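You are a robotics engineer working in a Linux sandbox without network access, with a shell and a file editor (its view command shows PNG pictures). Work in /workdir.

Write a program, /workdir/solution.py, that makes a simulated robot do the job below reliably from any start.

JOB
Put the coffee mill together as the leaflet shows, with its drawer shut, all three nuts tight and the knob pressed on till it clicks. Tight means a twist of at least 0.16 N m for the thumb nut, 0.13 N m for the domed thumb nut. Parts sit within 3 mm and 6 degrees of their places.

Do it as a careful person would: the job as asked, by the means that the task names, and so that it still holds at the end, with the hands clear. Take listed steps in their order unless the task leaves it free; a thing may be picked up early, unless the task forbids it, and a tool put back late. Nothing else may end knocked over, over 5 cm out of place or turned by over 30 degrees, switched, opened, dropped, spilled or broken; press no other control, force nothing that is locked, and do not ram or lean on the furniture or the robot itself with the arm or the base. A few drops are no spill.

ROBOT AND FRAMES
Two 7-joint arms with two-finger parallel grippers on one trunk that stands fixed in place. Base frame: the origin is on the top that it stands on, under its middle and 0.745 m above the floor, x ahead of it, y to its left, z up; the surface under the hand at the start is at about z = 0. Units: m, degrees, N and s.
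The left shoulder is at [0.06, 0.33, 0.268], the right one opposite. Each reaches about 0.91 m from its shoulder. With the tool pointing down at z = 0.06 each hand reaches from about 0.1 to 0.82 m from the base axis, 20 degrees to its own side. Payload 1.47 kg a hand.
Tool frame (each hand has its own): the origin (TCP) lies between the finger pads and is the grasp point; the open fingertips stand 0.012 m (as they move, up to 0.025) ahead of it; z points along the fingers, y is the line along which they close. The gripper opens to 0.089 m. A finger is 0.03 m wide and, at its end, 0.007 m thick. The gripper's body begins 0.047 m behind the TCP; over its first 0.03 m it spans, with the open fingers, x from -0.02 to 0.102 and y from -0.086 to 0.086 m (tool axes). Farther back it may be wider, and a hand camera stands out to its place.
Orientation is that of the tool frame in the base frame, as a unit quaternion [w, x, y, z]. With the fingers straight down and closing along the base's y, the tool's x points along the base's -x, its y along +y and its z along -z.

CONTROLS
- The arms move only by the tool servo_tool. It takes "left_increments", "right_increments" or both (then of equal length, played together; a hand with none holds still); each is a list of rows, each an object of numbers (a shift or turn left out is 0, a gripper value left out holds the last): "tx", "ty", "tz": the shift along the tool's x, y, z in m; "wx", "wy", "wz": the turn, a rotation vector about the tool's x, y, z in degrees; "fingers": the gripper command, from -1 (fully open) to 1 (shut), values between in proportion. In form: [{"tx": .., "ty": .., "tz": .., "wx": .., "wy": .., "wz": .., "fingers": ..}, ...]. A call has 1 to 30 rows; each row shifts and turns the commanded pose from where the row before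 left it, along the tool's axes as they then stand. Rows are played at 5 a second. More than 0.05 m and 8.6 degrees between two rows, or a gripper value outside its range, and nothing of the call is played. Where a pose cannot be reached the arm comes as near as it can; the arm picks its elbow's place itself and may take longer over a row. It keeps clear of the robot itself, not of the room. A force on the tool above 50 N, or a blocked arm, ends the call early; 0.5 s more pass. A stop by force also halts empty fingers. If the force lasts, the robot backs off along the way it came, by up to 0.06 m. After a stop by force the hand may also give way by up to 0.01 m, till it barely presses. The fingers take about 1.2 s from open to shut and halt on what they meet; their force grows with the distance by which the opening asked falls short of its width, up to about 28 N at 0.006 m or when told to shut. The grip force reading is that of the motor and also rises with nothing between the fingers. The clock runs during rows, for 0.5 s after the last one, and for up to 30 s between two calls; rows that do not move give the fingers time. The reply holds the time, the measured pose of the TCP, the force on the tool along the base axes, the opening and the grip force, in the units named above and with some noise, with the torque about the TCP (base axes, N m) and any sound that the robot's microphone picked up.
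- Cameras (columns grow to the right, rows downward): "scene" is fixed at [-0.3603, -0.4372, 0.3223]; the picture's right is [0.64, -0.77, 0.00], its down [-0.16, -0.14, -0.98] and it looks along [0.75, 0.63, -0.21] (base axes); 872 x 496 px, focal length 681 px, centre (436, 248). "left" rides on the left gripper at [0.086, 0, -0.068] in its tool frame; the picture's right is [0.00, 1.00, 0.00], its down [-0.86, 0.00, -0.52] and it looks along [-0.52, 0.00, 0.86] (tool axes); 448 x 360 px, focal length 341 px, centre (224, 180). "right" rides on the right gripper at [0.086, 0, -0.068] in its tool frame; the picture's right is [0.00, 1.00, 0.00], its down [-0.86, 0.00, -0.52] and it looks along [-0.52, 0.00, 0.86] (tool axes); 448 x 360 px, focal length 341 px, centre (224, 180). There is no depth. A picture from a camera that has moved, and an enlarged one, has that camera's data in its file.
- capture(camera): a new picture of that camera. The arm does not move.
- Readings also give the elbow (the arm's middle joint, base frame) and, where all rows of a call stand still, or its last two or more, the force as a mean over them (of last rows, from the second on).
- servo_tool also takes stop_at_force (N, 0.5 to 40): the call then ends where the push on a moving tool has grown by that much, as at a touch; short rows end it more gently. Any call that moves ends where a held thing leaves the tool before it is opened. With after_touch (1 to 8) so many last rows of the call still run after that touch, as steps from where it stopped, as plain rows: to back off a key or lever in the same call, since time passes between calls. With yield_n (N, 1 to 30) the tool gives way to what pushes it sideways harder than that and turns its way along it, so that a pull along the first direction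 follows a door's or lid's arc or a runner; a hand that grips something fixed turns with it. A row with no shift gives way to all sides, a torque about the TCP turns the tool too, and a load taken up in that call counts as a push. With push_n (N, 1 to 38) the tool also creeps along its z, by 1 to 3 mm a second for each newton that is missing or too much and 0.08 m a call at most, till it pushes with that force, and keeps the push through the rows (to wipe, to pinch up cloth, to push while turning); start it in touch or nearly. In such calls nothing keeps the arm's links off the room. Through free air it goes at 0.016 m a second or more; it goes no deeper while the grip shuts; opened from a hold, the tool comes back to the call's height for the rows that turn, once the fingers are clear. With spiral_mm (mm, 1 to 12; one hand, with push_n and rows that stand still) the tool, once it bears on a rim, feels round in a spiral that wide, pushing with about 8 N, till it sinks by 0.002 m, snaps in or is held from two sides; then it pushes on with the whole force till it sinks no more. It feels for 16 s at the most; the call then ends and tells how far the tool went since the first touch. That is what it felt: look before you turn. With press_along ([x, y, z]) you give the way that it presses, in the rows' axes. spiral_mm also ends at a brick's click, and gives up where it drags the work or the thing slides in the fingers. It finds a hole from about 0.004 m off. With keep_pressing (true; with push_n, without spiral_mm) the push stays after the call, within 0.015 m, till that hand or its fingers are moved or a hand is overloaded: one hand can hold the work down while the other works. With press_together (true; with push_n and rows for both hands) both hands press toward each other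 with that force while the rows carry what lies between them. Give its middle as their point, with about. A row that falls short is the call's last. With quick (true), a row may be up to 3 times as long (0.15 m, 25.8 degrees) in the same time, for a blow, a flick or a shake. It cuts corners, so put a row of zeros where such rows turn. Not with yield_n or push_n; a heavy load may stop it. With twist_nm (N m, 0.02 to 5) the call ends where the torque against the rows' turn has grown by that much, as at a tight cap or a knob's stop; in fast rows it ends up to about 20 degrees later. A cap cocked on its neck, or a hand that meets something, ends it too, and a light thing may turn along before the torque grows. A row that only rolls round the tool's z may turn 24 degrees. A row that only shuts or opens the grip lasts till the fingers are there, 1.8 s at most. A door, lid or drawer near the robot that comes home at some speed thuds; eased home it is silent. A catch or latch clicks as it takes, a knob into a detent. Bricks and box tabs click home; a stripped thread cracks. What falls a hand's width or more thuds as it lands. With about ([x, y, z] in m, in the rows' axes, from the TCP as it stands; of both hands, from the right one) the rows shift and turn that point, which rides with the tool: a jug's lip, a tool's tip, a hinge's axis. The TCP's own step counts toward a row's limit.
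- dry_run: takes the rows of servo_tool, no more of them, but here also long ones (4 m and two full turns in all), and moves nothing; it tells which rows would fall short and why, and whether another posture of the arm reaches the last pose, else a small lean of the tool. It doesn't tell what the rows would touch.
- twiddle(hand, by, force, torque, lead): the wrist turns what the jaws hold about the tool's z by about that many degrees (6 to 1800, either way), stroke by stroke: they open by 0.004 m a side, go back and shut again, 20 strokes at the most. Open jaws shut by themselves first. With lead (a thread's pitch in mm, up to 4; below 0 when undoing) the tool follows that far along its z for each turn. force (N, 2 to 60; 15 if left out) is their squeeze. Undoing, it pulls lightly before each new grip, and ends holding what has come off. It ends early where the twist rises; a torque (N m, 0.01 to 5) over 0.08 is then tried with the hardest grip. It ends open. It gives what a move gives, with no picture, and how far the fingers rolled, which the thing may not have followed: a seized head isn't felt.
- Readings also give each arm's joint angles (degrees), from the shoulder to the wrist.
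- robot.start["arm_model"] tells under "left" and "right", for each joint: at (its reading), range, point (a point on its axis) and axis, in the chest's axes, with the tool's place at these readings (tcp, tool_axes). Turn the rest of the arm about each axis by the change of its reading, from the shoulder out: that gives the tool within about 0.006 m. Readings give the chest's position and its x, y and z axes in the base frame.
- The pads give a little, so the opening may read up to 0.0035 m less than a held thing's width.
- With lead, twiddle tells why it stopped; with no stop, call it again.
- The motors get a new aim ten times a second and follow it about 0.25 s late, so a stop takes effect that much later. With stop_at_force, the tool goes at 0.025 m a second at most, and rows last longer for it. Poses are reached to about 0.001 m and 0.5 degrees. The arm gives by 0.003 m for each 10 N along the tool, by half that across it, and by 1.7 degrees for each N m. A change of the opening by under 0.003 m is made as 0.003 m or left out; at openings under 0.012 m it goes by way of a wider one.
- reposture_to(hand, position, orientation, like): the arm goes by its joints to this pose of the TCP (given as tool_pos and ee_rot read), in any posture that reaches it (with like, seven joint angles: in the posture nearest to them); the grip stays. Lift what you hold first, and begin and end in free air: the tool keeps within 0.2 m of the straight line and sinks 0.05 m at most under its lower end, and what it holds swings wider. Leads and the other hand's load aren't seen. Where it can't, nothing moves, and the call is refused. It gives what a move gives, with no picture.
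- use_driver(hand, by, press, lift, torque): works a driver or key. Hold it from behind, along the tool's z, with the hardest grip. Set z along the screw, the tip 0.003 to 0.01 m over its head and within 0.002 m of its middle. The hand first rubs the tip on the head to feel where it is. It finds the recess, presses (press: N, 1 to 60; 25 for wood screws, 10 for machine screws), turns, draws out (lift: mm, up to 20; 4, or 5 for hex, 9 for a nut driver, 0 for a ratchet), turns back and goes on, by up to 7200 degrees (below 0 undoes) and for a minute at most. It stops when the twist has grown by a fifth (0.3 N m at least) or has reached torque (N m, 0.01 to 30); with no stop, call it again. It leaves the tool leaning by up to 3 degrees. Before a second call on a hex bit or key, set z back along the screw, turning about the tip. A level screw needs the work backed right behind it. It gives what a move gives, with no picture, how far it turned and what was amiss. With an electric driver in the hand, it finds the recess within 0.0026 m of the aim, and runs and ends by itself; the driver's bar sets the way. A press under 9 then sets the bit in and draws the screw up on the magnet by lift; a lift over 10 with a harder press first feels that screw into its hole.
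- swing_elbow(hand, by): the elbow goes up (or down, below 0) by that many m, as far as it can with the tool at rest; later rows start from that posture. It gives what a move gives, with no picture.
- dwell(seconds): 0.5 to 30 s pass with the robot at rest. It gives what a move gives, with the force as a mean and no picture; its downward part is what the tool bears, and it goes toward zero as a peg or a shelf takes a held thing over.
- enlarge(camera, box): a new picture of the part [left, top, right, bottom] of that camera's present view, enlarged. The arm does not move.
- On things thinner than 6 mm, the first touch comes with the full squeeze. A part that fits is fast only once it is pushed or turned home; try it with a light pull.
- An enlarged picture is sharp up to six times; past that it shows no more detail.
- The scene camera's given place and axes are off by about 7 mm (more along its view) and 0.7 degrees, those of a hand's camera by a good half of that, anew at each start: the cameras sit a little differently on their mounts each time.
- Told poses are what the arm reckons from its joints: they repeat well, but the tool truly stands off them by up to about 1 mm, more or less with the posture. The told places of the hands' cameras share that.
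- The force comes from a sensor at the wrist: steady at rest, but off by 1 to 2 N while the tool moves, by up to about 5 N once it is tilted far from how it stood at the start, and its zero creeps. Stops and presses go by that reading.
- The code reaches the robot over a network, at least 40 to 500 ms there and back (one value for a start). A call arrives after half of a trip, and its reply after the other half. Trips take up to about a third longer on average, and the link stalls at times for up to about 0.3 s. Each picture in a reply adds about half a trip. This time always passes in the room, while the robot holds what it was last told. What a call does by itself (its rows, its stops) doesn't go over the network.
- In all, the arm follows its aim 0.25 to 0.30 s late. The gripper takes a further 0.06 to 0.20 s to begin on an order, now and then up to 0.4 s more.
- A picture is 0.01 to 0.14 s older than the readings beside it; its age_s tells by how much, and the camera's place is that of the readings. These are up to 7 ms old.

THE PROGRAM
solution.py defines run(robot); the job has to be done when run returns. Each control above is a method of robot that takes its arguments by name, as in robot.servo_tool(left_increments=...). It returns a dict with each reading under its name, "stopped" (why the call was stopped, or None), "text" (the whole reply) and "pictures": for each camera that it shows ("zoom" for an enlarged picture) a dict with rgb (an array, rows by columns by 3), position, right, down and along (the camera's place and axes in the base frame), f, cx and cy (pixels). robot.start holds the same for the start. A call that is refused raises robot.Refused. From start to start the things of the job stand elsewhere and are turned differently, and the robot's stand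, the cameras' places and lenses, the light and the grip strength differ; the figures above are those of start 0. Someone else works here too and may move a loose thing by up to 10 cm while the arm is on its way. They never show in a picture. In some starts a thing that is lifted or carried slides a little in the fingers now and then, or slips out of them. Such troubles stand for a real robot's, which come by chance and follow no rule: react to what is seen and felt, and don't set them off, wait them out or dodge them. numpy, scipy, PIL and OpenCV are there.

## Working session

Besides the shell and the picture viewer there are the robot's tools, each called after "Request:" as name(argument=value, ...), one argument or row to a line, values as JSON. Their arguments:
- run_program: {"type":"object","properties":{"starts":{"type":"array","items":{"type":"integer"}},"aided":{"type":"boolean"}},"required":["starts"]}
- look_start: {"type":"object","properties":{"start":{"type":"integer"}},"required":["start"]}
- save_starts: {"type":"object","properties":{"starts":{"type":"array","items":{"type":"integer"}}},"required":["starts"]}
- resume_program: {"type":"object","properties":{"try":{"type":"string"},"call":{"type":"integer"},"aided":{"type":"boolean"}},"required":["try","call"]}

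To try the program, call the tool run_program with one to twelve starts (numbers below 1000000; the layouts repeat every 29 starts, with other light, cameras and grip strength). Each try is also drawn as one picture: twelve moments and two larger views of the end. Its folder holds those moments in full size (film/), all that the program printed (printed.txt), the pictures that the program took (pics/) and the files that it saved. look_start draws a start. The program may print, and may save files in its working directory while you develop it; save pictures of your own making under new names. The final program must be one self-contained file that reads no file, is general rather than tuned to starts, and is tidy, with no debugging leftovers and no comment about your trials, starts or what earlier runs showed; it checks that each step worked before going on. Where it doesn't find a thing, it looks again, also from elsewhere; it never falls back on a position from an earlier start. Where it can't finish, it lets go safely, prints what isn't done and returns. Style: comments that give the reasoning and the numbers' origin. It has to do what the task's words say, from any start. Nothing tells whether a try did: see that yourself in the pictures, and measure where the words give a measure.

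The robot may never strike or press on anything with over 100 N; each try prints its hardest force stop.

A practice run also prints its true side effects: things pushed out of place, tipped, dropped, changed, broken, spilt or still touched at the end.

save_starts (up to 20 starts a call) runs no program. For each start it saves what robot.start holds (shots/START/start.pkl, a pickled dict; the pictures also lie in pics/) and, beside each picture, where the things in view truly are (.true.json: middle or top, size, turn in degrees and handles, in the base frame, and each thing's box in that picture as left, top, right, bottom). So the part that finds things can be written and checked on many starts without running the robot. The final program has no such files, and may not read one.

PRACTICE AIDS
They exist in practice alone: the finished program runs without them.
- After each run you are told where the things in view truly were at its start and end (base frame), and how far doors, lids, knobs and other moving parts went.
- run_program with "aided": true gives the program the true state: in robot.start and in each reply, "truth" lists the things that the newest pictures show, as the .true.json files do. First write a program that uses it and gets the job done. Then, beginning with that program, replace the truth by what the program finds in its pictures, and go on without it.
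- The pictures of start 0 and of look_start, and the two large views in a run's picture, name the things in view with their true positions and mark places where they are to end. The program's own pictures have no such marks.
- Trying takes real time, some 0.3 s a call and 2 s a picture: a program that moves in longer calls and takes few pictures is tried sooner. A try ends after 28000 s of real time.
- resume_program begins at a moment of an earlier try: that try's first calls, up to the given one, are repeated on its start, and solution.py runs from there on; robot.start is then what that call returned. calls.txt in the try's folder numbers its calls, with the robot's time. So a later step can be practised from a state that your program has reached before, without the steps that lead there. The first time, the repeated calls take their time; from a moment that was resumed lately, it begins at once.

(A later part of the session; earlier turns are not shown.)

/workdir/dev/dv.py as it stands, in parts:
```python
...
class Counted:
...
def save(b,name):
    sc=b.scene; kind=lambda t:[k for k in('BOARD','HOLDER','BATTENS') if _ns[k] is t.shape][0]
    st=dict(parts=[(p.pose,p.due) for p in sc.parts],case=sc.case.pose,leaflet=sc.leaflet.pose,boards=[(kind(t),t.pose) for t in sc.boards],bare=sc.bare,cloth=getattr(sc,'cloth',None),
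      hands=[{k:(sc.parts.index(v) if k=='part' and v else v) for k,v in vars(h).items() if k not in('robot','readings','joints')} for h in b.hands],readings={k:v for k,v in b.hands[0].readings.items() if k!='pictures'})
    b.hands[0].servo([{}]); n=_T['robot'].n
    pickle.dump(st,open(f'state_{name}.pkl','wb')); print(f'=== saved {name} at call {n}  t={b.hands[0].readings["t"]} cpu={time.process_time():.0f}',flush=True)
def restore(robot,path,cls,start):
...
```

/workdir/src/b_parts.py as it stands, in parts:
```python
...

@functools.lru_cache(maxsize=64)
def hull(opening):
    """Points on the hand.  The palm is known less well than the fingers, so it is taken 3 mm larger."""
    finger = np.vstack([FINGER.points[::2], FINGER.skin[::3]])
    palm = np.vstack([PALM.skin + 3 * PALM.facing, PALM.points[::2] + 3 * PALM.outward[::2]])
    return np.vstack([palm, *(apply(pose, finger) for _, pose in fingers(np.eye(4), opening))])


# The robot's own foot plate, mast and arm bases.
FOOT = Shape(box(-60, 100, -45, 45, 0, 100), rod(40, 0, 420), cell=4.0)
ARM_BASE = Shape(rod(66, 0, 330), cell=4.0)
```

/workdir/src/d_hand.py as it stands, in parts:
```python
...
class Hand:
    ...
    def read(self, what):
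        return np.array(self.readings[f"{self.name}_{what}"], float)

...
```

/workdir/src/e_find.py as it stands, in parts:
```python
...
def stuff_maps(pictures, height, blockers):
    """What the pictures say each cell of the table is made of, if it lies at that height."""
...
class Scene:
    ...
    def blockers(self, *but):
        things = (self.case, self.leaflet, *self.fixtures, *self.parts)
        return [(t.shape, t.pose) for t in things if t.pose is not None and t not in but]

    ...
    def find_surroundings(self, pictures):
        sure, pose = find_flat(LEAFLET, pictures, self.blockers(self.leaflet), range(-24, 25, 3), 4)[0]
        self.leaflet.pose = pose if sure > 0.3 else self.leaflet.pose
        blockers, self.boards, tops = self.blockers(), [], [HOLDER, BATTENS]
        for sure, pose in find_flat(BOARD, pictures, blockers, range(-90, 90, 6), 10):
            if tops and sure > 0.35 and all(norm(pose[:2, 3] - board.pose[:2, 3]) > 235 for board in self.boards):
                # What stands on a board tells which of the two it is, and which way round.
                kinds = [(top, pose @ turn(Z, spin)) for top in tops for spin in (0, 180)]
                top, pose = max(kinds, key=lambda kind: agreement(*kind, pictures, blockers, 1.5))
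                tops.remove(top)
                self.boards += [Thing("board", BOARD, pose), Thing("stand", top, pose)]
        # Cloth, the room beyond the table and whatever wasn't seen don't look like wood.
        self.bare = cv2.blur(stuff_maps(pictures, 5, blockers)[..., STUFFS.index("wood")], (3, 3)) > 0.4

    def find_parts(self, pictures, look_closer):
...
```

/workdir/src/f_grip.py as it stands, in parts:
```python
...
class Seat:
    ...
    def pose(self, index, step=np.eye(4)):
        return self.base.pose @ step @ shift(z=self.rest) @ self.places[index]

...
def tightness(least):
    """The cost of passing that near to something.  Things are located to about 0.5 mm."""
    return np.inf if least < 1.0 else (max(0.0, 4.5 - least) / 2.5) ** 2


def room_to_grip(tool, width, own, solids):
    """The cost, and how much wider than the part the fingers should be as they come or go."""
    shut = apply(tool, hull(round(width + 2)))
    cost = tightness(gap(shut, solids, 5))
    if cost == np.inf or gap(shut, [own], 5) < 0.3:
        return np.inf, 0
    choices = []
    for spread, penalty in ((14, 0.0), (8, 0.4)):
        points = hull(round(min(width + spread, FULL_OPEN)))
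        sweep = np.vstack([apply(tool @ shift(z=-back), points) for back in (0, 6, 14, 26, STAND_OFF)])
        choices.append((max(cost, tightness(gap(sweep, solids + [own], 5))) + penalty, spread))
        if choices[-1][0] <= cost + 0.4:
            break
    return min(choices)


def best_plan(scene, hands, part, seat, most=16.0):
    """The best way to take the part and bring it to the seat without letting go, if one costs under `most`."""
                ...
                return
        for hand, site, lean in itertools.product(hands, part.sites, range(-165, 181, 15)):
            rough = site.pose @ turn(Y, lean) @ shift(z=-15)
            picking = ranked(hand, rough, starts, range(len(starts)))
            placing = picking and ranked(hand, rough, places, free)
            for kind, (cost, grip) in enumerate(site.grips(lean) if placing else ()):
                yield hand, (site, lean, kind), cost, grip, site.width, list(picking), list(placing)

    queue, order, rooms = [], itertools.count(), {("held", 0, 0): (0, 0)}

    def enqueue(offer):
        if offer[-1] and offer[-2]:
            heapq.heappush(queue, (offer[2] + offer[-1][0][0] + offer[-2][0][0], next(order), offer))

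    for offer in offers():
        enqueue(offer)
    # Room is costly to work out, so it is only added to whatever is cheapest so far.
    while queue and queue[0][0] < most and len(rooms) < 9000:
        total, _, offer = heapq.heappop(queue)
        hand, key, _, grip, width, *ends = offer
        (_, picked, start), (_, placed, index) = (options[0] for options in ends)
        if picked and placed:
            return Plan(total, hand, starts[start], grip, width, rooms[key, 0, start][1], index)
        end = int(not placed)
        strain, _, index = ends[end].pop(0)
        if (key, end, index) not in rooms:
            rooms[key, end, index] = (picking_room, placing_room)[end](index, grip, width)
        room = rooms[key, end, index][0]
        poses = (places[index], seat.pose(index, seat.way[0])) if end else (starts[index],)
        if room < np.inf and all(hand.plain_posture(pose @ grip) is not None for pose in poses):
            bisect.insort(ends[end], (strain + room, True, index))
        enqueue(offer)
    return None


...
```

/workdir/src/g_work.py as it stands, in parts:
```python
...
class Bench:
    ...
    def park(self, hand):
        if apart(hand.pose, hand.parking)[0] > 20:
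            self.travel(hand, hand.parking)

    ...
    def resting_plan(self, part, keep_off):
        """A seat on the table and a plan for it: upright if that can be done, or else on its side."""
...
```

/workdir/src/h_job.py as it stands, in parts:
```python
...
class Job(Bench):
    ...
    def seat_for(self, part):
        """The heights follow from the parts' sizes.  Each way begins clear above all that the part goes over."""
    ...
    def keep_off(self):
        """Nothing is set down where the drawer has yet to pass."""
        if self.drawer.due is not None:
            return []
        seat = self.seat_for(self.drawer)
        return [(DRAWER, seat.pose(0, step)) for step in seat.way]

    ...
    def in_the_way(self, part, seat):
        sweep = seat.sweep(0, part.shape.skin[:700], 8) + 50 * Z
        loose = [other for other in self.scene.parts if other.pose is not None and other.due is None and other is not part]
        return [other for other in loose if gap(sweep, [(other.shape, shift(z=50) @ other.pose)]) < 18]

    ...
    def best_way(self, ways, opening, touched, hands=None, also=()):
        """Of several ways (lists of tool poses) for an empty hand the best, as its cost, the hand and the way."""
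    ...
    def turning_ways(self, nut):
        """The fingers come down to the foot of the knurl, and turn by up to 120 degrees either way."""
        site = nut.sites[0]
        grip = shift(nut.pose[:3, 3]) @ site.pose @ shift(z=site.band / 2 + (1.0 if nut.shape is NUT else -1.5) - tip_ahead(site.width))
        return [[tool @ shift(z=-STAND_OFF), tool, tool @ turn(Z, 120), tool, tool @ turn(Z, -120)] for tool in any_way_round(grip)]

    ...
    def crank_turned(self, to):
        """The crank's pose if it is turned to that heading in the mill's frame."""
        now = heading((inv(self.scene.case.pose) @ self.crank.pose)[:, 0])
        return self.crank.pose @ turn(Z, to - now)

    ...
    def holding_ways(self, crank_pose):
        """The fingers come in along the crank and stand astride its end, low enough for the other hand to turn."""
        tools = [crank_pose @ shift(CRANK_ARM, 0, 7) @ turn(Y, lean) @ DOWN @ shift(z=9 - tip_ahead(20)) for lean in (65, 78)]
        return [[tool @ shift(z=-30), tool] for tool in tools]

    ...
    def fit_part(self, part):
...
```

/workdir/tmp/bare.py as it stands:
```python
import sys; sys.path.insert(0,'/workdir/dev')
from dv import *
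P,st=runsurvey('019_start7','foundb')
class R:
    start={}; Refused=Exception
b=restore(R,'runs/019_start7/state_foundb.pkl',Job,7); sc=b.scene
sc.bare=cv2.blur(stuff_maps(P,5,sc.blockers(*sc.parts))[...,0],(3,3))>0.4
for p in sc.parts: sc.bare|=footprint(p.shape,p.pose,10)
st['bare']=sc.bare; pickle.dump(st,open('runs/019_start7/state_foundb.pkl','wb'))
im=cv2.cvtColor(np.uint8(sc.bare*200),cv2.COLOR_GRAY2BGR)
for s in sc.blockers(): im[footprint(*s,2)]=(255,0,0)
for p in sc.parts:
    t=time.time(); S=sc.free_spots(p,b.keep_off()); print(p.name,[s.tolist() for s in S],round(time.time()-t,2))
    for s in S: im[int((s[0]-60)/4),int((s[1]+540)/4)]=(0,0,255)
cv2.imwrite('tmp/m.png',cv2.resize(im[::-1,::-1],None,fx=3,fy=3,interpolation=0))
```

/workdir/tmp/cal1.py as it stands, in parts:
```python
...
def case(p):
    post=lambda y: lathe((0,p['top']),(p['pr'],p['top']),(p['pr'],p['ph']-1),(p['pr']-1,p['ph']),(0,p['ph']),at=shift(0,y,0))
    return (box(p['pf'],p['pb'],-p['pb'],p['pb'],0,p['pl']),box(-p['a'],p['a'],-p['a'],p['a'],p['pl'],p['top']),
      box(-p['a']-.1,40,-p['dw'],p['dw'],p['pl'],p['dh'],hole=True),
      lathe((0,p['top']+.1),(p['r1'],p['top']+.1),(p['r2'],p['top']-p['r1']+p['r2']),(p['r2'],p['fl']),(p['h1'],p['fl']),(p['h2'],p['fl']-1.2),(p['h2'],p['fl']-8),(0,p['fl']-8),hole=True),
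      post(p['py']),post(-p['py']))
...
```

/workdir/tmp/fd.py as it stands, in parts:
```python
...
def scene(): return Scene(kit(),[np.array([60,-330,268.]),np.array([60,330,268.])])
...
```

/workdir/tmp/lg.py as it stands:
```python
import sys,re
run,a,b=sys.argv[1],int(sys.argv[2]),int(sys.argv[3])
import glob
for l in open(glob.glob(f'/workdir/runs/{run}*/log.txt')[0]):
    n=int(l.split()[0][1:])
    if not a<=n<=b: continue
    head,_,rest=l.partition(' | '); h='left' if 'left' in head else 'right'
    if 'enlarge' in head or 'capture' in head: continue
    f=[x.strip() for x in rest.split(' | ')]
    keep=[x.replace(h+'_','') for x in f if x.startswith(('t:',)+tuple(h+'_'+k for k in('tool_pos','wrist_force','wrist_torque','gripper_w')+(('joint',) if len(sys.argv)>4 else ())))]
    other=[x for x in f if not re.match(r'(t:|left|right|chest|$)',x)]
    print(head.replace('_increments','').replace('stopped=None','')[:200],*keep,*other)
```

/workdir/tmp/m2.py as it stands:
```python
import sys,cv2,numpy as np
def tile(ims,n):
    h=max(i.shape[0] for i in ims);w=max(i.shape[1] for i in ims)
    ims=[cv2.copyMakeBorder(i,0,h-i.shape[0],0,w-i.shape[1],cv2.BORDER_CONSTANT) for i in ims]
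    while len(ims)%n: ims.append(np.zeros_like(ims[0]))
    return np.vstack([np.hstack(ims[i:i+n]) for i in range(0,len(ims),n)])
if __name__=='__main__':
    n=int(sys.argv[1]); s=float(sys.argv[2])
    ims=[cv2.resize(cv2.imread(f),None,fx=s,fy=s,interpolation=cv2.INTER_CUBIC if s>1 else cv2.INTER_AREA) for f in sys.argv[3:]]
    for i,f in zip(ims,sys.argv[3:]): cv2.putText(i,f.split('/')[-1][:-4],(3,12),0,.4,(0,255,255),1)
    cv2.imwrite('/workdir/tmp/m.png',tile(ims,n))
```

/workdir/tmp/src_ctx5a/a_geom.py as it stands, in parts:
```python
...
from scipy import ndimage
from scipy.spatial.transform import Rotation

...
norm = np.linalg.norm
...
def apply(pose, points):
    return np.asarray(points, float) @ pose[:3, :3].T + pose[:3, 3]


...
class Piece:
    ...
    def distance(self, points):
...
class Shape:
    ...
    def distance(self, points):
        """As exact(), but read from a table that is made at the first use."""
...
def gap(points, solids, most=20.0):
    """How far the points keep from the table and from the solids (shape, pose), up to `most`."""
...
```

View /workdir/tmp/m.png

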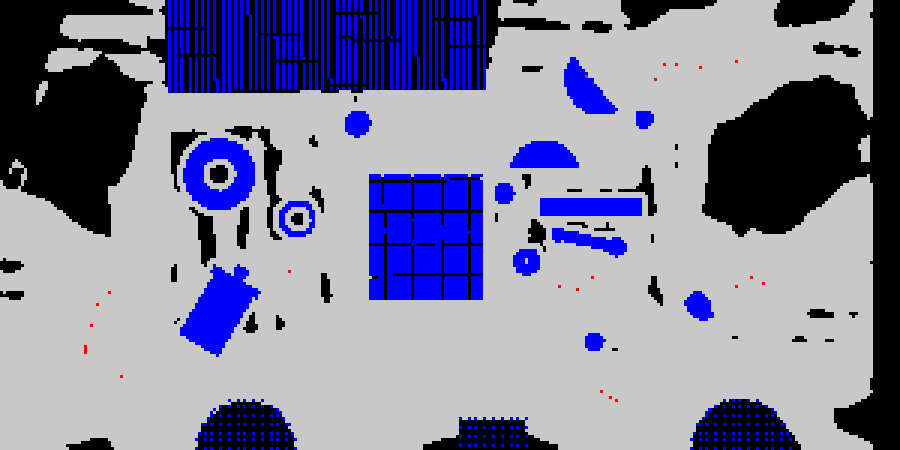

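```bash
cd /workdir && python3 - <<'E'
s=open('src/e_find.py').read()
s=s.replace("""        # Cloth, the room beyond the table and whatever wasn't seen don't look like wood.
        self.bare = cv2.blur(stuff_maps(pictures, 5, blockers)[..., STUFFS.index("wood")], (3, 3)) > 0.4
""","""        # Cloth, the room beyond the table and whatever wasn't seen don't look like wood.  Thin streaks are glare.
        other = cv2.blur(stuff_maps(pictures, 5, blockers)[..., STUFFS.index("wood")], (3, 3)) < 0.4
        self.bare = ~ndimage.binary_opening(other, np.ones((6, 6)))
""")
open('src/e_find.py','w').write(s)
s=open('tmp/bare.py').read()
s=s.replace("sc.bare=cv2.blur(stuff_maps(P,5,sc.blockers(*sc.parts))[...,0],(3,3))>0.4","sc.bare=~ndimage.binary_opening(cv2.blur(stuff_maps(P,5,sc.blockers(*sc.parts))[...,0],(3,3))<0.4,np.ones((6,6)))")
open('tmp/bare.py','w').write(s)
E
python3 tmp/bare.py | head -4
cat > solution.py <<'E'
import os; os.environ['OMP_NUM_THREADS']=os.environ['OPENBLAS_NUM_THREADS']='1'
import sys; sys.path.insert(0,'/workdir/dev')
from dv import *
def run(robot):
    robot=Counted(robot,164); t0=time.time()
    b=restore(robot,'/workdir/runs/019_start7/state_foundb.pkl',Job,7)
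    for i,part in enumerate(b.scene.parts):
        ok=b.fit_part(part); save(b,f's{i}'); print('real',round(time.time()-t0),ok)
        if not ok: break
    for h in b.hands: b.park(h)
E
cat > tmp/pl2.py <<'E'
import sys; sys.path.insert(0,'/workdir/dev')
from dv import *
class R:
    start={}; Refused=Exception
b=restore(R,'runs/019_start7/state_foundb.pkl',Job,7)
for part in b.scene.parts:
    seat=b.seat_for(part)
    t=time.time(); plan=best_plan(b.scene,b.hands,part,seat); t1=time.time()-t
    aside,mv=b.resting_plan(part,b.keep_off())
    print(part.name,plan and (plan.hand.name,round(plan.cost,1),plan.grip[:3,3]),round(t1,1),'| aside',mv and round(mv.cost,1),round(time.time()-t-t1,1),[o.name for o in b.in_the_way(part,seat)])
    i=plan.index if plan else 0
    part.pose=seat.base.pose@seat.places[i]; part.due=inv(b.scene.case.pose)@part.pose
    if part.shape in(NUT,DOME): print('  turn',b.best_way(b.turning_ways(part),36,[part])[:1])
    if part is b.dome:
        swept=[(PALM,w[1]) for w in b.turning_ways(part)[::2]]
        for to in range(-180,180,30): print(to,[round(b.best_way(b.holding_ways(b.crank_turned(to)),20,[b.crank],[h],swept)[0],1) for h in b.hands],end='; ')
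E
python3 tmp/pl2.py
```

```text
drawer [[236.0, 548.0, 0.0], [132.0, 508.0, 0.0], [256.0, -412.0, 0.0]] 0.02
spindle [[248.0, 536.0, 0.0], [576.0, -280.0, 0.0], [256.0, -412.0, 0.0]] 0.02
burr ring [[344.0, 280.0, 10.0], [272.0, 512.0, 0.0], [160.0, 492.0, 0.0]] 0.02
hopper [[240.0, 548.0, 0.0], [136.0, 508.0, 0.0], [256.0, -412.0, 0.0]] 0.02
drawer ('left', np.float64(0.6), array([24.1 ,  0.  , 31.89])) 0.7 | aside 0.5 0.8 []
spindle ('left', 0.0, array([-0. ,  0. , 81.8])) 0.9 | aside 0.0 0.6 []
burr ring ('left', np.float64(3.4), array([-0.41,  0.  , 42.71])) 6.7 | aside 0.0 0.9 []
hopper ('left', np.float64(1.0), array([ 0.  , 43.4 , 57.58])) 4.5 | aside 0.7 3.6 []
bridge bar ('left', np.float64(0.2), array([-0.  , -0.  , 22.31])) 0.9 | aside 3.4 44.6 []
thumb nut ('left', np.float64(1.3), array([ 6.  ,  0.  , 28.89])) 25.2 | aside 1.4 11.9 []
  turn (np.float64(0.1868120762254961),)
thumb nut ('left', np.float64(1.1), array([-0.  ,  0.  , 28.89])) 13.8 | aside 1.1 10.1 []
  turn (np.float64(0.20449870591991332),)
half lid ('right', np.float64(0.7), array([33.  , -0.  , 38.91])) 3.9 | aside None 59.4 []
half lid ('right', np.float64(0.7), array([33.  ,  0.  , 38.91])) 1.9 | aside None 49.6 []
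notched wheel ('left', np.float64(3.1), array([-0.  ,  0.  , 26.82])) 11.4 | aside None 39.6 []
crank ('left', np.float64(1.5), array([29.  ,  0.  , 28.76])) 5.5 | aside 1.5 6.7 []
domed nut ('right', np.float64(2.8), array([-10.  ,   0.  ,  27.43])) 31.5 | aside None 24.8 []
  turn (np.float64(0.9997082671204689),)
-180 [inf, inf]; -150 [np.float64(4.5), np.float64(4.4)]; -120 [inf, 4.8]; -90 [3.8, 9.4]; -60 [3.8, inf]; -30 [5.9, inf]; 0 [inf, inf]; 30 [inf, inf]; 60 [inf, 4.2]; 90 [inf, 3.8]; 120 [inf, inf]; 150 [inf, inf]; knob ('right', np.float64(7.4), array([23.42,  0.  , 23.48])) 21.3 | aside None 79.2 []
```

```bash
cd /workdir && python3 - <<'E'
s=open('src/a_geom.py').read()
s=s.replace("from scipy.spatial.transform import Rotation","from scipy.spatial import ConvexHull\nfrom scipy.spatial.transform import Rotation")
s+='''

def collide(poses, points, solids):
    """For each pose, whether the points surely come within 1 mm of something.  Quicker than gap()."""
    points = np.array([apply(pose, points) for pose in poses])
    hit = points[..., 2].min(1) < 1
    for shape, pose in solids:
        which, index = np.nonzero((norm(points - apply(pose, shape.middle), axis=-1) < shape.radius) & ~hit[:, None])
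        local = (points[which, index] - pose[:3, 3]) @ pose[:3, :3]
        hit[which[shape.distance(local) < 1 - 0.5 * shape.cell]] = True
    return hit
'''
open('src/a_geom.py','w').write(s)
s=open('src/b_parts.py').read()
s=s.replace('''

# The robot's own foot plate''','''

@functools.lru_cache(maxsize=64)
def sketch(opening):
    """A few of the hand's points: its outermost ones and a sample of the rest."""
    points = hull(opening)
    return np.vstack([points[ConvexHull(points).vertices[::2]], points[::25]])


# The robot's own foot plate''')
open('src/b_parts.py','w').write(s)
s=open('src/f_grip.py').read()
s=s.replace('''        hand, key, _, grip, width, *ends = offer
''','''        hand, key, _, grip, width, *ends = offer
        if (hand, key) not in sifted:
            sifted.add((hand, key))
            for options, poses in zip(ends[key == "held":], (starts, places)[key == "held":]):
                hit = collide([poses[i] @ grip for _, _, i in options], sketch(round(width + 2)), solids)
                options[:] = itertools.compress(options, ~hit)
            enqueue(offer)
            continue
''').replace('''queue, order, rooms = [], itertools.count(), {("held", 0, 0): (0, 0)}''','''queue, order, sifted, rooms = [], itertools.count(), set(), {("held", 0, 0): (0, 0)}''')
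s=s.replace("len(rooms) < 9000","len(rooms) < 4000")
open('src/f_grip.py','w').write(s)
E
python3 -c "
import sys; sys.path.insert(0,'dev')
from dv import *
print(len(hull(20)),len(sketch(20)))"; python3 tmp/pl2.py
```

```text
3342 239
drawer ('left', np.float64(0.6), array([24.1 ,  0.  , 31.89])) 3.0 | aside 0.5 0.9 []
spindle ('left', 0.0, array([-0. ,  0. , 81.8])) 0.5 | aside 0.0 0.6 []
burr ring ('left', np.float64(3.4), array([-0.41,  0.  , 42.71])) 5.2 | aside 0.0 0.9 []
hopper ('left', np.float64(1.0), array([ 0.  , 43.4 , 57.58])) 5.1 | aside 0.7 5.0 []
bridge bar ('left', np.float64(0.2), array([-0.  , -0.  , 22.31])) 0.2 | aside 3.2 6.0 []
thumb nut ('left', np.float64(1.3), array([ 6.  ,  0.  , 28.89])) 5.2 | aside 1.4 9.5 []
  turn (np.float64(0.1868120762254961),)
thumb nut ('left', np.float64(1.1), array([-0.  ,  0.  , 28.89])) 5.9 | aside 1.1 10.0 []
  turn (np.float64(0.20449870591991332),)
half lid ('right', np.float64(0.7), array([33.  , -0.  , 38.91])) 4.4 | aside None 43.6 []
half lid ('right', np.float64(0.7), array([33.  ,  0.  , 38.91])) 2.4 | aside None 57.2 []
notched wheel ('left', np.float64(3.1), array([-0.  ,  0.  , 26.82])) 6.1 | aside 3.2 13.5 []
crank ('left', np.float64(1.5), array([29.  ,  0.  , 28.76])) 2.5 | aside 1.5 6.2 []
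domed nut ('right', np.float64(2.8), array([-10.  ,   0.  ,  27.43])) 2.8 | aside 3.5 6.6 []
  turn (np.float64(0.9997082671204689),)
-180 [inf, inf]; -150 [np.float64(4.5), np.float64(4.4)]; -120 [inf, 4.8]; -90 [3.8, 9.4]; -60 [3.8, inf]; -30 [5.9, inf]; 0 [inf, inf]; 30 [inf, inf]; 60 [inf, 4.2]; 90 [inf, 3.8]; 120 [inf, inf]; 150 [inf, inf]; knob ('right', np.float64(7.4), array([23.42,  0.  , 23.48])) 6.0 | aside 3.6 27.0 []
```

```bash
cd /workdir && python3 - <<'E'
s=open('src/f_grip.py').read()
s=s.replace('''                options[:] = itertools.compress(options, ~hit)
            enqueue(offer)
''','''                options[:] = itertools.compress(options, ~hit)
            if key == "held" or all(ends) and shape.distance(apply(grip, hull(round(width + 2)))).min() > 0.2:
                enqueue(offer)
''')
s=s.replace('''    shut = apply(tool, hull(round(width + 2)))
    cost = tightness(gap(shut, solids, 5))
    if cost == np.inf or gap(shut, [own], 5) < 0.3:
''','''    cost = tightness(gap(apply(tool, hull(round(width + 2))), solids, 5))
    if cost == np.inf:
''')
open('src/f_grip.py','w').write(s)
E
python3 tmp/pl2.py 2>&1 | cut -c1-150
```

```text
drawer ('left', np.float64(0.6), array([24.1 ,  0.  , 31.89])) 3.1 | aside 0.5 1.3 []
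spindle ('left', 0.0, array([-0. ,  0. , 81.8])) 0.5 | aside 0.0 0.6 []
burr ring ('left', np.float64(3.4), array([-0.41,  0.  , 42.71])) 5.1 | aside 0.0 0.8 []
hopper ('left', np.float64(1.0), array([ 0.  , 43.4 , 57.58])) 1.8 | aside 0.7 1.9 []
bridge bar ('left', np.float64(0.2), array([-0.  , -0.  , 22.31])) 0.2 | aside 3.2 5.9 []
thumb nut ('left', np.float64(1.3), array([ 6.  ,  0.  , 28.89])) 5.3 | aside 1.4 10.0 []
  turn (np.float64(0.1868120762254961),)
thumb nut ('left', np.float64(1.1), array([-0.  ,  0.  , 28.89])) 5.9 | aside 1.1 10.6 []
  turn (np.float64(0.20449870591991332),)
half lid ('right', np.float64(0.7), array([33.  , -0.  , 38.91])) 3.9 | aside 0.5 50.0 []
half lid ('right', np.float64(0.7), array([33.  ,  0.  , 38.91])) 2.1 | aside 0.5 43.2 []
notched wheel ('left', np.float64(3.1), array([-0.  ,  0.  , 26.82])) 6.1 | aside 3.2 12.6 []
crank ('left', np.float64(1.5), array([29.  ,  0.  , 28.76])) 2.2 | aside 1.5 5.6 []
domed nut ('right', np.float64(2.8), array([-10.  ,   0.  ,  27.43])) 2.5 | aside 3.5 6.4 []
  turn (np.float64(0.9997082671204689),)
-180 [inf, inf]; -150 [np.float64(4.5), np.float64(4.4)]; -120 [inf, 4.8]; -90 [3.8, 9.4]; -60 [3.8, inf]; -30 [5.9, inf]; 0 [inf, inf]; 30 [inf, inf]
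```

Request:
resume_program(
  try="019_start7",
  call=164,
  aided=true,
)

```text
start 7: the program crashed; ended at 2016 s after 1170 calls; force stops 0; side effects: none; picture: runs/023_start7/film.png
truly, at the start (base frame, m): mill case middle [0.34, 0.09, 0.071], turned -90.0 degrees; grounds drawer middle [0.248, 0.364, 0.03], turned 59.0 degrees; burr spindle middle [0.493, 0.181, 0.056], turned 179.0 degrees; burr ring middle [0.366, 0.261, 0.024], turned -124.0 degrees; copper hopper middle [0.425, 0.365, 0.031], turned -90.0 degrees; bridge bar middle [0.38, -0.13, 0.022], turned -90.0 degrees; half lid middle [0.451, -0.068, 0.024], turned -90.0 degrees; half lid middle [0.533, -0.121, 0.014], turned 39.0 degrees; notched wheel middle [0.308, -0.045, 0.016], turned -90.0 degrees; mill crank middle [0.335, -0.127, 0.022], turned 78.0 degrees; thumb nut middle [0.399, -0.015, 0.017], turned -62.0 degrees; thumb nut middle [0.201, -0.135, 0.007], turned -46.0 degrees; crank knob middle [0.248, -0.275, 0.014], turned -143.0 degrees; domed thumb nut middle [0.498, -0.201, 0.01], turned 137.0 degrees; crank board middle [0.35, -0.13, 0.009], turned -90.0 degrees; mill leaflet middle [0.633, 0.223, 0.133], turned -90.0 degrees
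truly, at the end (base frame, m): mill case middle [0.34, 0.09, 0.071], turned -90.0 degrees; grounds drawer middle [0.318, 0.089, 0.032], turned -90.0 degrees; copper hopper middle [0.348, 0.089, 0.101], turned -140.0 degrees; bridge bar middle [0.349, 0.089, 0.126], turned -90.0 degrees; half lid middle [0.319, 0.09, 0.129], turned 90.0 degrees; half lid middle [0.377, 0.089, 0.129], turned -90.0 degrees; notched wheel middle [0.348, 0.09, 0.136], turned 54.0 degrees; mill crank middle [0.36, 0.053, 0.15], turned -71.0 degrees; thumb nut middle [0.348, 0.145, 0.138], turned 128.0 degrees; thumb nut middle [0.347, 0.035, 0.137], turned -142.0 degrees; crank knob middle [0.248, -0.275, 0.014], turned -143.0 degrees; domed thumb nut middle [0.348, 0.09, 0.17], turned 130.0 degrees; crank board middle [0.35, -0.13, 0.009], turned -90.0 degrees; yellow t-shirt middle [0.443, -0.378, 0.032], its own corners (two of the hem, then the upper outer ends) [[0.364, -0.383, 0.001], [0.436, -0.375, 0.001], [0.492, -0.477, 0.001], [0.388, -0.302, 0.001]], the middle of its top edge [0.527, -0.401, 0.005], 20% lying open; hopper board middle [0.35, 0.31, 0.013], turned -90.0 degrees; mill leaflet middle [0.633, 0.223, 0.133], turned -90.0 degrees
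  0.6] 0.0 [v176]
#1280 gripped False 22.1 21.2 [0.8 0.4 0.6] 
#1281 in hand 0.91 [-0.1 -0.1 -0.1] [ 0.1  0.3 -0. ] [v177]
#1285 in hand 0.87 [-0.3  0.7  0. ] [ 1.1  0.5 -0. ] [v178]
#1295 case 0.73 [-0.7  0.6 -0.6] -0.06 [v179]
#1295 base 0.68 [ 0.9 -0.3  0.4] [v180]
#1296 in hand 0.89 [-0.4  0.6  0.6] [ 0.8  0.5 -0.1] [v181]
#1302 in hand 0.87 [-0.2  0.7  0.1] [ 1.5  0.7 -0. ] [v182]
#1307 fed True [-0.6  0.3  1.5] 
#1309 holding [(np.float64(4.4), -90, 'right'), (np.float64(5.0), -60, 'right'), (np.float64(7.3), -30, 'right'), (np.float64(5.6), 210, 'right'), (np.float64(inf), 240, 'right'), (np.float64(inf), 30, 'left'), (np.float64(6.2), 60, 'left'), (np.float64(6.7), 90, 'left'), (np.float64(inf), 120, 'left'), (np.float64(inf), 150, 'left')] 
#1315 crank turned -84.06 stopped in row 12 (left hand): the force on the tool changed by as much as was asked; the commanded pose now lies on the row's line, as far along as the tool got [('case', [340, 90, 71], -90.0), ('crank', [361, 52, 149], -71.0), ('knob', [248, -275, 14], -143.0), ('board', [350, -130, 9], -90.0)] 
#1327 case 0.75 [-0.4 -0.7  0.5] 0.18 [v183]
#1327 inspect crank 0.28 [-0.4  1.   3. ] 7.9 [('case', [340, 90, 71], -90.0), ('crank', [360, 53, 150], -71.0), ('knob', [248, -275, 14], -143.0), ('board', [350, -130, 9], -90.0)] [v184]
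#1334 case 0.8 [-0.2  0.3 -0.2] 0.03 [v185]
#1334 inspect crank 0.32 [-0.1  0.3  4.2] 6.2 [('case', [340, 90, 71], -90.0), ('crank', [360, 53, 150], -71.0), ('knob', [248, -275, 14], -143.0), ('board', [350, -130, 9], -90.0)] [v186]
the crank doesn't sit right: trying again
Traceback (most recent call last):
  File "solution.py", line 8, in run
    ok=b.fit_part(part); save(b,f's{i}'); print('real',round(time.time()-t0),ok)
  File "/workdir/src/h_job.py", line 343, in fit_part
    self.inspect(part, self.finishes[part.shape](part) if part.shape in self.finishes else hand)
                       ~~~~~~~~~~~~~~~~~~~~~~~~~^^^^^^
  File "/workdir/src/h_job.py", line 259, in tighten_dome
    now = heading((inv(self.scene.case.pose) @ self.crank.pose)[:, 0])
                   ~~~~~~~~~~~~~~~~~~~~~~~~~~^~~~~~~~~~~~~~~~~
ValueError: matmul: Input operand 1 does not have enough dimensions (has 0, gufunc core with signature (n?,k),(k,m?)->(n?,m?) requires 1)
```

```bash
cd /workdir && grep -vE 'in hand|before pick|gripped| case | base ' runs/023_start7/printed.txt | sed -e "s/('case', \[340, 90, 71\], -90.0)//; s/np.float64//g" | cut -c1-330 | head -110
```

```text
#164 to seat drawer 0.6 tilt 15 
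#164 plan drawer left 0.6 tilt 14 grip [24.1  0.  31.9] 14 
#205 plinth [-0.8 -0.2 -1.1] [ 1.  -0.2 -0.3] 
#210 slid [0.8 0.6 0.6] [ 1.1 -0.1 -0.8] 
#220 pushed right [-2.6 -0.3 -0.5] [-6.1 -1.4  2. ] 
#233 inspect drawer 0.67 [ 0.1 -0.2 -1.6] 0.2 [, ('drawer', [318, 90, 32], -90.0)] [v8]
=== saved s0 at call 234  t=359.7 cpu=5
real 93 True
#234 to seat spindle 0.0 tilt 0 
#234 plan spindle left 0.0 tilt 0 grip [-0.   0.  81.8] 14 
#279 fed True [-0.4  0.   0.5] 
#289 inspect spindle 0.66 [ 0.3 -0.2  0. ] 0.0 [, ('spindle', [348, 90, 109], 1.0)] [v18]
=== saved s1 at call 290  t=425.9 cpu=6
real 154 True
#290 to seat burr ring 3.3 tilt 30 
#290 plan burr ring right 3.3 tilt 30 grip [-1.2  0.  44. ] 14 
#339 fed True [0.2 0.4 0.2] 
#353 inspect burr ring 0.84 [-0.1  0.6 -0.4] 0.0 [, ('ring', [348, 91, 80], -131.0)] [v27]
=== saved s2 at call 354  t=510.7 cpu=12
real 235 True
#354 to seat hopper 0.9 tilt 0 
#354 plan hopper left 0.9 tilt 0 grip [-0.  43.4 57.6] 14 
#401 fed True [ 0.2 -0.6 -0.1] 
#414 inspect hopper 0.86 [-0.2 -0.8 -0.1] 0.0 [, ('hopper', [348, 89, 101], -140.0), ('board', [350, 310, 13], -90.0)] [v36]
=== saved s3 at call 415  t=583.6 cpu=15
real 312 True
#415 to seat bridge bar 0.2 tilt 0 
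#415 plan bridge bar left 0.2 tilt 1 grip [-0.  -0.  22.3] 14 
#466 fed True [ 0.1 -0.3  0.3] 
#480 inspect bridge bar 0.81 [ 0.5 -0.1 -0.1] 0.1 [, ('bar', [349, 90, 126], -90.0)] [v45]
=== saved s4 at call 481  t=660.3 cpu=16
real 388 True
#481 to seat thumb nut 1.3 tilt 0 
#481 plan thumb nut left 1.3 tilt 1 grip [ 6.   0.  28.9] 14 
#524 fed True [-0.4 -0.   3.9] 
#526 spiral stopped in row 10 (left hand): it sank and bears again, or is held from two sides; the commanded pose is now the measured one [-1.8  0.1 -1.1] [0.4 0.1 0.7] 
#539 before turning 0.89 [ 0.5 -0.6  6.2] 0.0 [v54]
#546 twiddle None [-0.7 -0.5 -1.8] -59 36.1 [0.3 0.1 0.2] ['t: 789.3', 'fingers rolled: 720.0', 'strokes: 5'] [, ('nut', [399, -15, 17], -62.0), ('nut', [347, 35, 141], 13.0)] 
#547 twiddle None [-1.2 -0.6 -4.2] -59 36.1 [0.5 0.  0.2] ['t: 841.0', 'fingers rolled: 720.0', 'strokes: 6'] [, ('nut', [399, -15, 17], -62.0), ('nut', [347, 35, 139], 13.0)] 
#548 twiddle None [-1.4 -0.4 -6.2] -59 36.1 [0.8 0.1 0.2] ['t: 892.5', 'fingers rolled: 720.0', 'strokes: 6'] [, ('nut', [399, -15, 17], -62.0), ('nut', [347, 35, 137], 13.0)] 
#549 twiddle the twist at the wrist rose to the torque asked for [-1.4  0.1 -6.5] 8 36.3 [ 0.6  0.2 -0.1] ['t: 918.5', 'fingers rolled: 142.0', 'strokes: 4', 'stopped: the twist at the wrist rose to the torque asked for'] [, ('nut', [399, -15, 17], -62.0), ('nut', [347, 35, 137], -142.0)] 
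#560 inspect thumb nut 0.85 [-0.1 -0.1 -0.4] 0.0 [, ('nut', [347, 35, 137], -142.0)] [v56]
=== saved s5 at call 561  t=929.1 cpu=20
real 715 True
#561 to seat thumb nut 1.1 tilt 0 
#561 plan thumb nut left 1.1 tilt 0 grip [-0.   0.  28.9] 14 
#606 fed True [-0.3  0.2 -0.3] 
#618 before turning 0.89 [ 0.3 -0.3  6. ] 0.0 [v64]
#625 twiddle None [ 0.1 -0.4 -1.5] -59 35.7 [ 0.1  0.4 -0.2] ['t: 1053.9', 'fingers rolled: 720.0', 'strokes: 5'] [, ('nut', [348, 145, 141], 75.0), ('nut', [347, 35, 137], -142.0)] 
#626 twiddle None [-0.  -0.1 -4.7] -59 35.7 [0.4 0.4 0. ] ['t: 1104.5', 'fingers rolled: 720.0', 'strokes: 6'] [, ('nut', [348, 145, 139], 76.0), ('nut', [347, 35, 137], -142.0)] 
#627 twiddle it turns too hard, or the strokes slip, at about 0.19 N m [-0.4 -0.2 -5.4] -157 35.7 [0.2 0.7 0. ] ['t: 1135.0', 'fingers rolled: 238.0', 'strokes: 4', 'stopped: it turns too hard, or the strokes slip, at about 0.19 N m'] [, ('nut', [348, 145, 138], 127.0), ('nut', [347, 35, 137], -142.0)] 
#638 inspect thumb nut 0.83 [-0.1 -2.4  1.4] 0.0 [, ('nut', [348, 145, 138], 127.0), ('nut', [347, 35, 137], -142.0)] [v66]
#644 inspect thumb nut 0.87 [0.  0.1 1.2] 0.0 [, ('nut', [348, 145, 138], 127.0), ('nut', [347, 35, 137], -142.0)] [v68]
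=== saved s6 at call 645  t=1151.5 cpu=24
real 961 True
#645 to seat half lid 0.7 tilt 0 
#645 plan half lid right 0.7 tilt 0 grip [33.  -0.  38.9] 14 
#686 fed True [0.3 0.6 7.8] 
#688 spiral stopped in row 10 (right hand): it sank and bears again, or is held from two sides; the commanded pose is now the measured one [2.2 1.3 4.3] [ 0.  -0.3  0.7] 
the half lid doesn't go on: trying again
#690 to seat half lid 0.3 tilt 0 
#719 fed True [-0.5  0.2  1.9] 
#721 spiral None [ 0.3 -1.7  1.8] [-2.8  0.7  8.4] 
#736 inspect half lid 0.78 [ 1.5 -3.   1.5] 0.3 [, ('lid', [320, 87, 129], 90.0), ('lid', [533, -121, 14], 39.0)] [v85]
#743 inspect half lid 0.76 [ 1.9 -3.1  0.5] 0.1 [, ('lid', [320, 87, 129], 90.0), ('lid', [533, -121, 14], 39.0)] [v87]
the half lid doesn't sit right: trying again
#743 to seat half lid 0.7 tilt 0 
#743 plan half lid right 0.7 tilt 0 grip [33.   0.  38.9] 14 
#792 fed True [ 0.4 -0.4  0.2] 
#804 inspect half lid 0.78 [ 1.3 -0.1  0.8] 0.3 [, ('lid', [319, 90, 129], 90.0), ('lid', [533, -121, 14], 39.0)] [v97]
=== saved s7 at call 805  t=1364.2 cpu=35
real 1204 True
#805 to seat half lid 0.7 tilt 0 
#805 plan half lid right 0.7 tilt 1 grip [33.  -0.  38.9] 14 
#856 fed True [ 0.2 -0.3  2.2] 
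#858 spiral stopped in row 10 (right hand): it sank and bears again, or is held from two sides; the commanded pose is now the measured one [-0.  -2.9 -1.8] [0.8 0.7 0.3] 
#871 inspect half lid 0.77 [-0.3 -2.9  1. ] 0.1 [, ('lid', [319, 90, 129], 90.0), ('lid', [378, 87, 129], -91.0)] [v107]
#878 inspect half lid 0.79 [-0.4 -2.9  0.7] 0.0 [, ('lid', [319, 90, 129], 90.0), ('lid', [378, 87, 129], -91.0)] [v109]
the half lid doesn't sit right: trying again
#878 to seat half lid 0.7 tilt 0 
#878 plan half lid right 0.7 tilt 0 grip [33.  -0.  38.9] 14 
#923 fed True [ 0.  -0.3  7.4] 
#925 spiral stopped in row 10 (right hand): it sank and bears again, or is held from two sides; the commanded pose is now the measured one [-1.  -2.9 -1.3] [0.7 0.  0.9] 
#938 inspect half lid 0.71 [-1.2 -2.2  0.3] 0.7 [, ('lid', [319, 90, 129], 90.0), ('lid', [377, 87, 129], -90.0)] [v119]
#945 inspect half lid 0.75 [-1.1 -2.5  0.4] 0.9 [, ('lid', [319, 90, 129], 90.0), ('lid', [377, 87, 129], -90.0)] [v121]
the half lid doesn't sit right: trying again
#945 to seat half lid 0.7 tilt 0 
#945 plan half lid right 0.7 tilt 0 grip [33.  -0.  38.9] 14 
#987 fed True [-0.   0.2  6.4] 
#989 spiral stopped in row 10 (right hand): it sank and bears again, or is held from two sides; the commanded pose is now the measured one [ 1.5 -2.3 -3.6] [0.1 0.6 0.9] 
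#1002 inspect half lid 0.3 [ 0.5 -1.4 -3. ] 5.1 [, ('lid', [319, 90, 129], 90.0), ('lid', [377, 87, 129], -91.0)] [v131]
#1009 inspect half lid 0.8 [-0.5 -2.7  0.5] 0.2 [, ('lid', [319, 90, 129], 90.0), ('lid', [377, 87, 129], -91.0)] [v133]
the half lid doesn't sit right: trying again
#1009 to seat half lid 0.7 tilt 0 
#1009 plan half lid right 0.7 tilt 0 grip [33.  -0.  38.9] 14 
#1053 fed True [0.4 0.5 7.5] 
#1055 spiral stopped in row 10 (right hand): it sank and bears again, or is held from two sides; the commanded pose is now the measured one [-0.7 -1.5  0.8] [ 0.6 -0.1  1.3] 
#1068 inspect half lid 0.73 [-0.7 -1.4  0.8] 0.9 [, ('lid', [319, 90, 129], 90.0), ('lid', [377, 89, 129], -90.0)] [v143]
=== saved s8 at call 1069  t=1684.5 cpu=53
real 1551 True
#1069 to seat notched wheel 3.1 tilt 0 
#1069 plan notched wheel left 3.1 tilt 1 grip [-0.   0.  26.8] 14 
#1115 fed True [0.5 0.3 0.7] 
#1127 inspect notched wheel 0.88 [0.2 0.  0. ] 0.0 [, ('wheel', [348, 90, 136], 54.0)] [v152]
=== saved s9 at call 1128  t=1763.0 cpu=61
real 1621 True
#1133 square [(86, 0.68), (86, 0.68), (86, 0.68), (86, 0.68), (86, 0.69), (89, 0.67), (8, 0.62), (32, 0.49), (55, 0.47)] [v153]
#1133 to seat crank 2.0 tilt 0 
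#1133 plan crank right 2.0 tilt 1 grip [29.  -0.  28.8] 14 
#1184 fed True [-0.7  0.1 -0.9] 
```

```bash
cd /workdir && grep -E '^#(119[0-9]|12[0-7][0-9]) ' runs/023_start7/printed.txt | sed -e "s/('case', \[340, 90, 71\], -90.0)//; s/np.float64//g" | cut -c1-230; grep -E '^#(6[4-9][0-9]|7[0-2][0-9]) ' runs/023_start7/printed.txt | cut -c1-150; grep -n -E '^#(50[0-9]|51[0-9]|52[0-6]) ' runs/023_start7/printed.txt | cut -c1-150; python3 tmp/lg.py 023 1309 1317; python3 tmp/m2.py 2 0.8 runs/023_start7/v{153,184,186,85}.jpg
```

```text
#1196 case 0.69 [-0.4  0.1 -0.5] 0.15 [v162]
#1196 inspect crank 0.58 [ 2.  -0.1 -1.4] 6.3 [, ('crank', [388, 87, 149], -3.0), ('knob', [248, -275, 14], -143.0), ('board', [350, -130, 9], -90.0)] [v163]
#1202 case 0.75 [-0.6 -0.5  0.1] 0.14 [v164]
#1202 inspect crank 0.65 [ 1.8 -0.1 -4.1] 8.9 [, ('crank', [388, 87, 149], -3.0), ('knob', [248, -275, 14], -143.0), ('board', [350, -130, 9], -90.0)] [v165]
#1206 square [(1, 0.67), (3, 0.67), (9, 0.67), (27, 0.63), (38, 0.63), (43, 0.63), (59, 0.63), (70, 0.65), (83, 0.67)] [v166]
#1206 to seat crank 3.5 tilt 0 
#1206 plan crank right 3.5 tilt 9 grip [29.  -0.  28.8] 14 
#1215 before pick 0.63 [ 1.1 -0.4  0.9] 8.2 [v167]
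#1223 gripped False 12.0 11.6 [0.8 0.5 0. ] 
#1224 in hand 0.66 [ 0.2 -0.   0.3] [ 0.8 -0.1 -0.1] [v168]
#1228 in hand 0.69 [-0.6  0.2  0.3] [ 0.3 -0.1  0.3] [v169]
#1238 case 0.64 [ 0.6  0.5 -0. ] -0.36 [v170]
#1238 base 0.59 [-0.5 -0.3  0.2] [v171]
#1239 in hand 0.7 [-0.1 -0.2  0.3] [ 0.5 -0.2 -0.1] [v172]
#1243 in hand 0.69 [ 0.  -0.2 -0.1] [ 0.5 -0.1 -0.1] [v173]
#1248 fed True [-0.2 -0.2  1.6] 
#1260 case 0.67 [ 0.2 -0.1  0.2] 0.12 [v174]
#1260 inspect crank 0.51 [ 0.5 -0.  -1.4] 4.5 [, ('crank', [388, 86, 150], -6.0), ('knob', [248, -275, 14], -143.0), ('board', [350, -130, 9], -90.0)] [v175]
#1261 to seat domed nut 2.8 tilt 0 
#1261 plan domed nut right 2.8 tilt 1 grip [-10.    0.   27.4] 14 
#1272 before pick 0.86 [ 0.6 -0.3  0.6] 0.0 [v176]
#644 case 0.75 [ 0.2 -1.9 -0.3] 0.1 [v67]
#644 inspect thumb nut 0.87 [0.  0.1 1.2] 0.0 [('case', [340, 90, 71], -90.0), ('nut', [348, 145, 138], 127.0), ('nut', [347, 35, 137], -142.0)] [v68]
#645 to seat half lid 0.7 tilt 0 
#645 plan half lid right 0.7 tilt 0 grip [33.  -0.  38.9] 14 
#656 before pick 0.79 [ 0.9 -0.5  1.1] 0.0 [v69]
#661 gripped False 14.0 13.8 [0.2 0.4 0.5] 
#662 in hand 0.72 [ 0.  -0.   0.2] [0.2 0.3 0.3] [v70]
#666 in hand 0.75 [-0.2  0.1  0.3] [-0.1 -0.2 -0.3] [v71]
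#678 case 0.7 [0.6 0.  0.3] -0.07 [v72]
#678 base 0.83 [-0.1  0.   0.2] [v73]
#679 in hand 0.76 [-0.1  0.   0.3] [-0.  -0.2 -0.2] [v74]
#685 in hand 0.74 [-0.2 -0.2 -0.2] [ 0.5 -0.6  0. ] [v75]
#686 fed True [0.3 0.6 7.8] 
#687 in hand 0.72 [ 0.6 -0.1 -0.7] [ 0.7 -1.  -0.1] [v76]
#688 spiral stopped in row 10 (right hand): it sank and bears again, or is held from two sides; the commanded pose is now the measured one [2.2 1.3 4.
#690 to seat half lid 0.3 tilt 0 
#695 in hand 0.3 [-0.   0.  -0.6] [-0.5 -2.3  0.8] [v77]
#696 in hand 0.54 [-2.3  0.2 -3.9] [ 0.9  3.9 -2.1] [v78]
#710 case 0.84 [-0.8  0.3 -0.3] 0.02 [v79]
#710 base 0.79 [0.1 0.  0.2] [v80]
#711 in hand 0.71 [ 0.2  0.1 -0.4] [ 0.5 -3.1 -1.3] [v81]
#714 in hand 0.72 [ 0.   0.1 -0.2] [-1.  -1.5 -1.1] [v82]
#719 fed True [-0.5  0.2  1.9] 
#720 in hand 0.76 [-0.8 -0.  -0. ] [0.  0.5 0.8] [v83]
#721 spiral None [ 0.3 -1.7  1.8] [-2.8  0.7  8.4] 
83:#503 in hand 0.93 [-1.3 -0.1  0.3] [-0.   0.5 -0. ] [v48]
84:#515 case 0.83 [ 0.2  0.6 -0.2] -0.04 [v49]
85:#515 base 0.8 [ 0.  -0.1  0. ] [v50]
86:#516 in hand 0.92 [0.3 0.4 0.5] [ 1.  -0.5  0. ] [v51]
87:#519 in hand 0.91 [0.6 0.4 0.3] [ 0.9 -0.3 -0.1] [v52]
88:#524 fed True [-0.4 -0.   3.9] 
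89:#525 in hand 0.91 [0.5 0.7 0.1] [ 1.3 -0.6 -0.1] [v53]
90:#526 spiral stopped in row 10 (left hand): it sank and bears again, or is held from two sides; the commanded pose is now the measured one [-1.8  0.
#1309 servo_tool {'right': '6 rows'}  t: 1982.1 tool_pos: [0.356, 0.0982, 0.2337] wrist_force: [0.5, 0.2, 0.2] wrist_torque: [-0.04, 0.09, 0.02] gripper_width: 0.0361
#1310 reposture_to {'hand': 'right', 'position': [0.3197249206176262, -0.4498729437700869, 0.329913406274587], 'like': [-24.783422476088674, -37.814875929947405, -9.744064068934708e-05, 133.2085247427 t: 1986.3 tool_pos: [0.319, -0.4502, 0.3302] wrist_force: [0.8, 0.4, 0.4] wrist_torque: [-0.08, 0.14, 0.02] gripper_width: 0.0361
#1311 servo_tool {'left': '1 rows'}  t: 1987.8 tool_pos: [0.3198, 0.45, 0.3303] wrist_force: [0.6, -0.4, -0.4] wrist_torque: [0.09, 0.13, 0.03] gripper_width: 0.0196
#1312 reposture_to {'hand': 'left', 'position': [0.39572552407871475, 0.08750175935344146, 0.21431304459614345], 'like': [34.054035361268376, -7.553679062843212, 0.005619576715763925, 127.077231059536 t: 1992.0 tool_pos: [0.396, 0.0869, 0.2147] wrist_force: [0.4, 0.1, -0.3] wrist_torque: [0.02, 0.1, 0.01] gripper_width: 0.0196
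#1313 servo_tool {'left': '10 rows', 'stop_at_force': 5.0}  t: 1994.7 tool_pos: [0.3927, 0.0874, 0.1697] wrist_force: [0.1, 0.0, -0.3] wrist_torque: [0.03, 0.05, 0.02] gripper_width: 0.0196
#1314 servo_tool {'left': '1 rows'}  t: 1996.1 tool_pos: [0.3925, 0.0872, 0.1694] wrist_force: [0.1, -0.4, -0.2] wrist_torque: [0.05, 0.06, 0.02] gripper_width: 0.0136
#1315 servo_tool {'left': '14 rows', 'stop_at_force': 8.0} stopped=stopped in row 12 (left hand): the force on the tool changed by as much as was asked; the commanded pose now lies on the row's line,  t: 1999.5 tool_pos: [0.3616, 0.0514, 0.1747] wrist_force: [0.1, -0.5, 0.5] wrist_torque: [0.02, 0.1, 0.04] gripper_width: 0.014 stopped in row 12 (left hand): the force on the tool changed by as much as was asked; the commanded pose now lies on the row's line, as far along as the tool got
#1316 servo_tool {'left': '1 rows'}  t: 2000.7 tool_pos: [0.3618, 0.0516, 0.1746] wrist_force: [0.3, -0.1, -0.2] wrist_torque: [0.02, 0.08, 0.03] gripper_width: 0.02
#1317 servo_tool {'left': '6 rows'}  t: 2002.7 tool_pos: [0.3644, 0.0528, 0.2192] wrist_force: [0.2, 0.0, -0.6] wrist_torque: [0.01, 0.06, 0.01] gripper_width: 0.02
```

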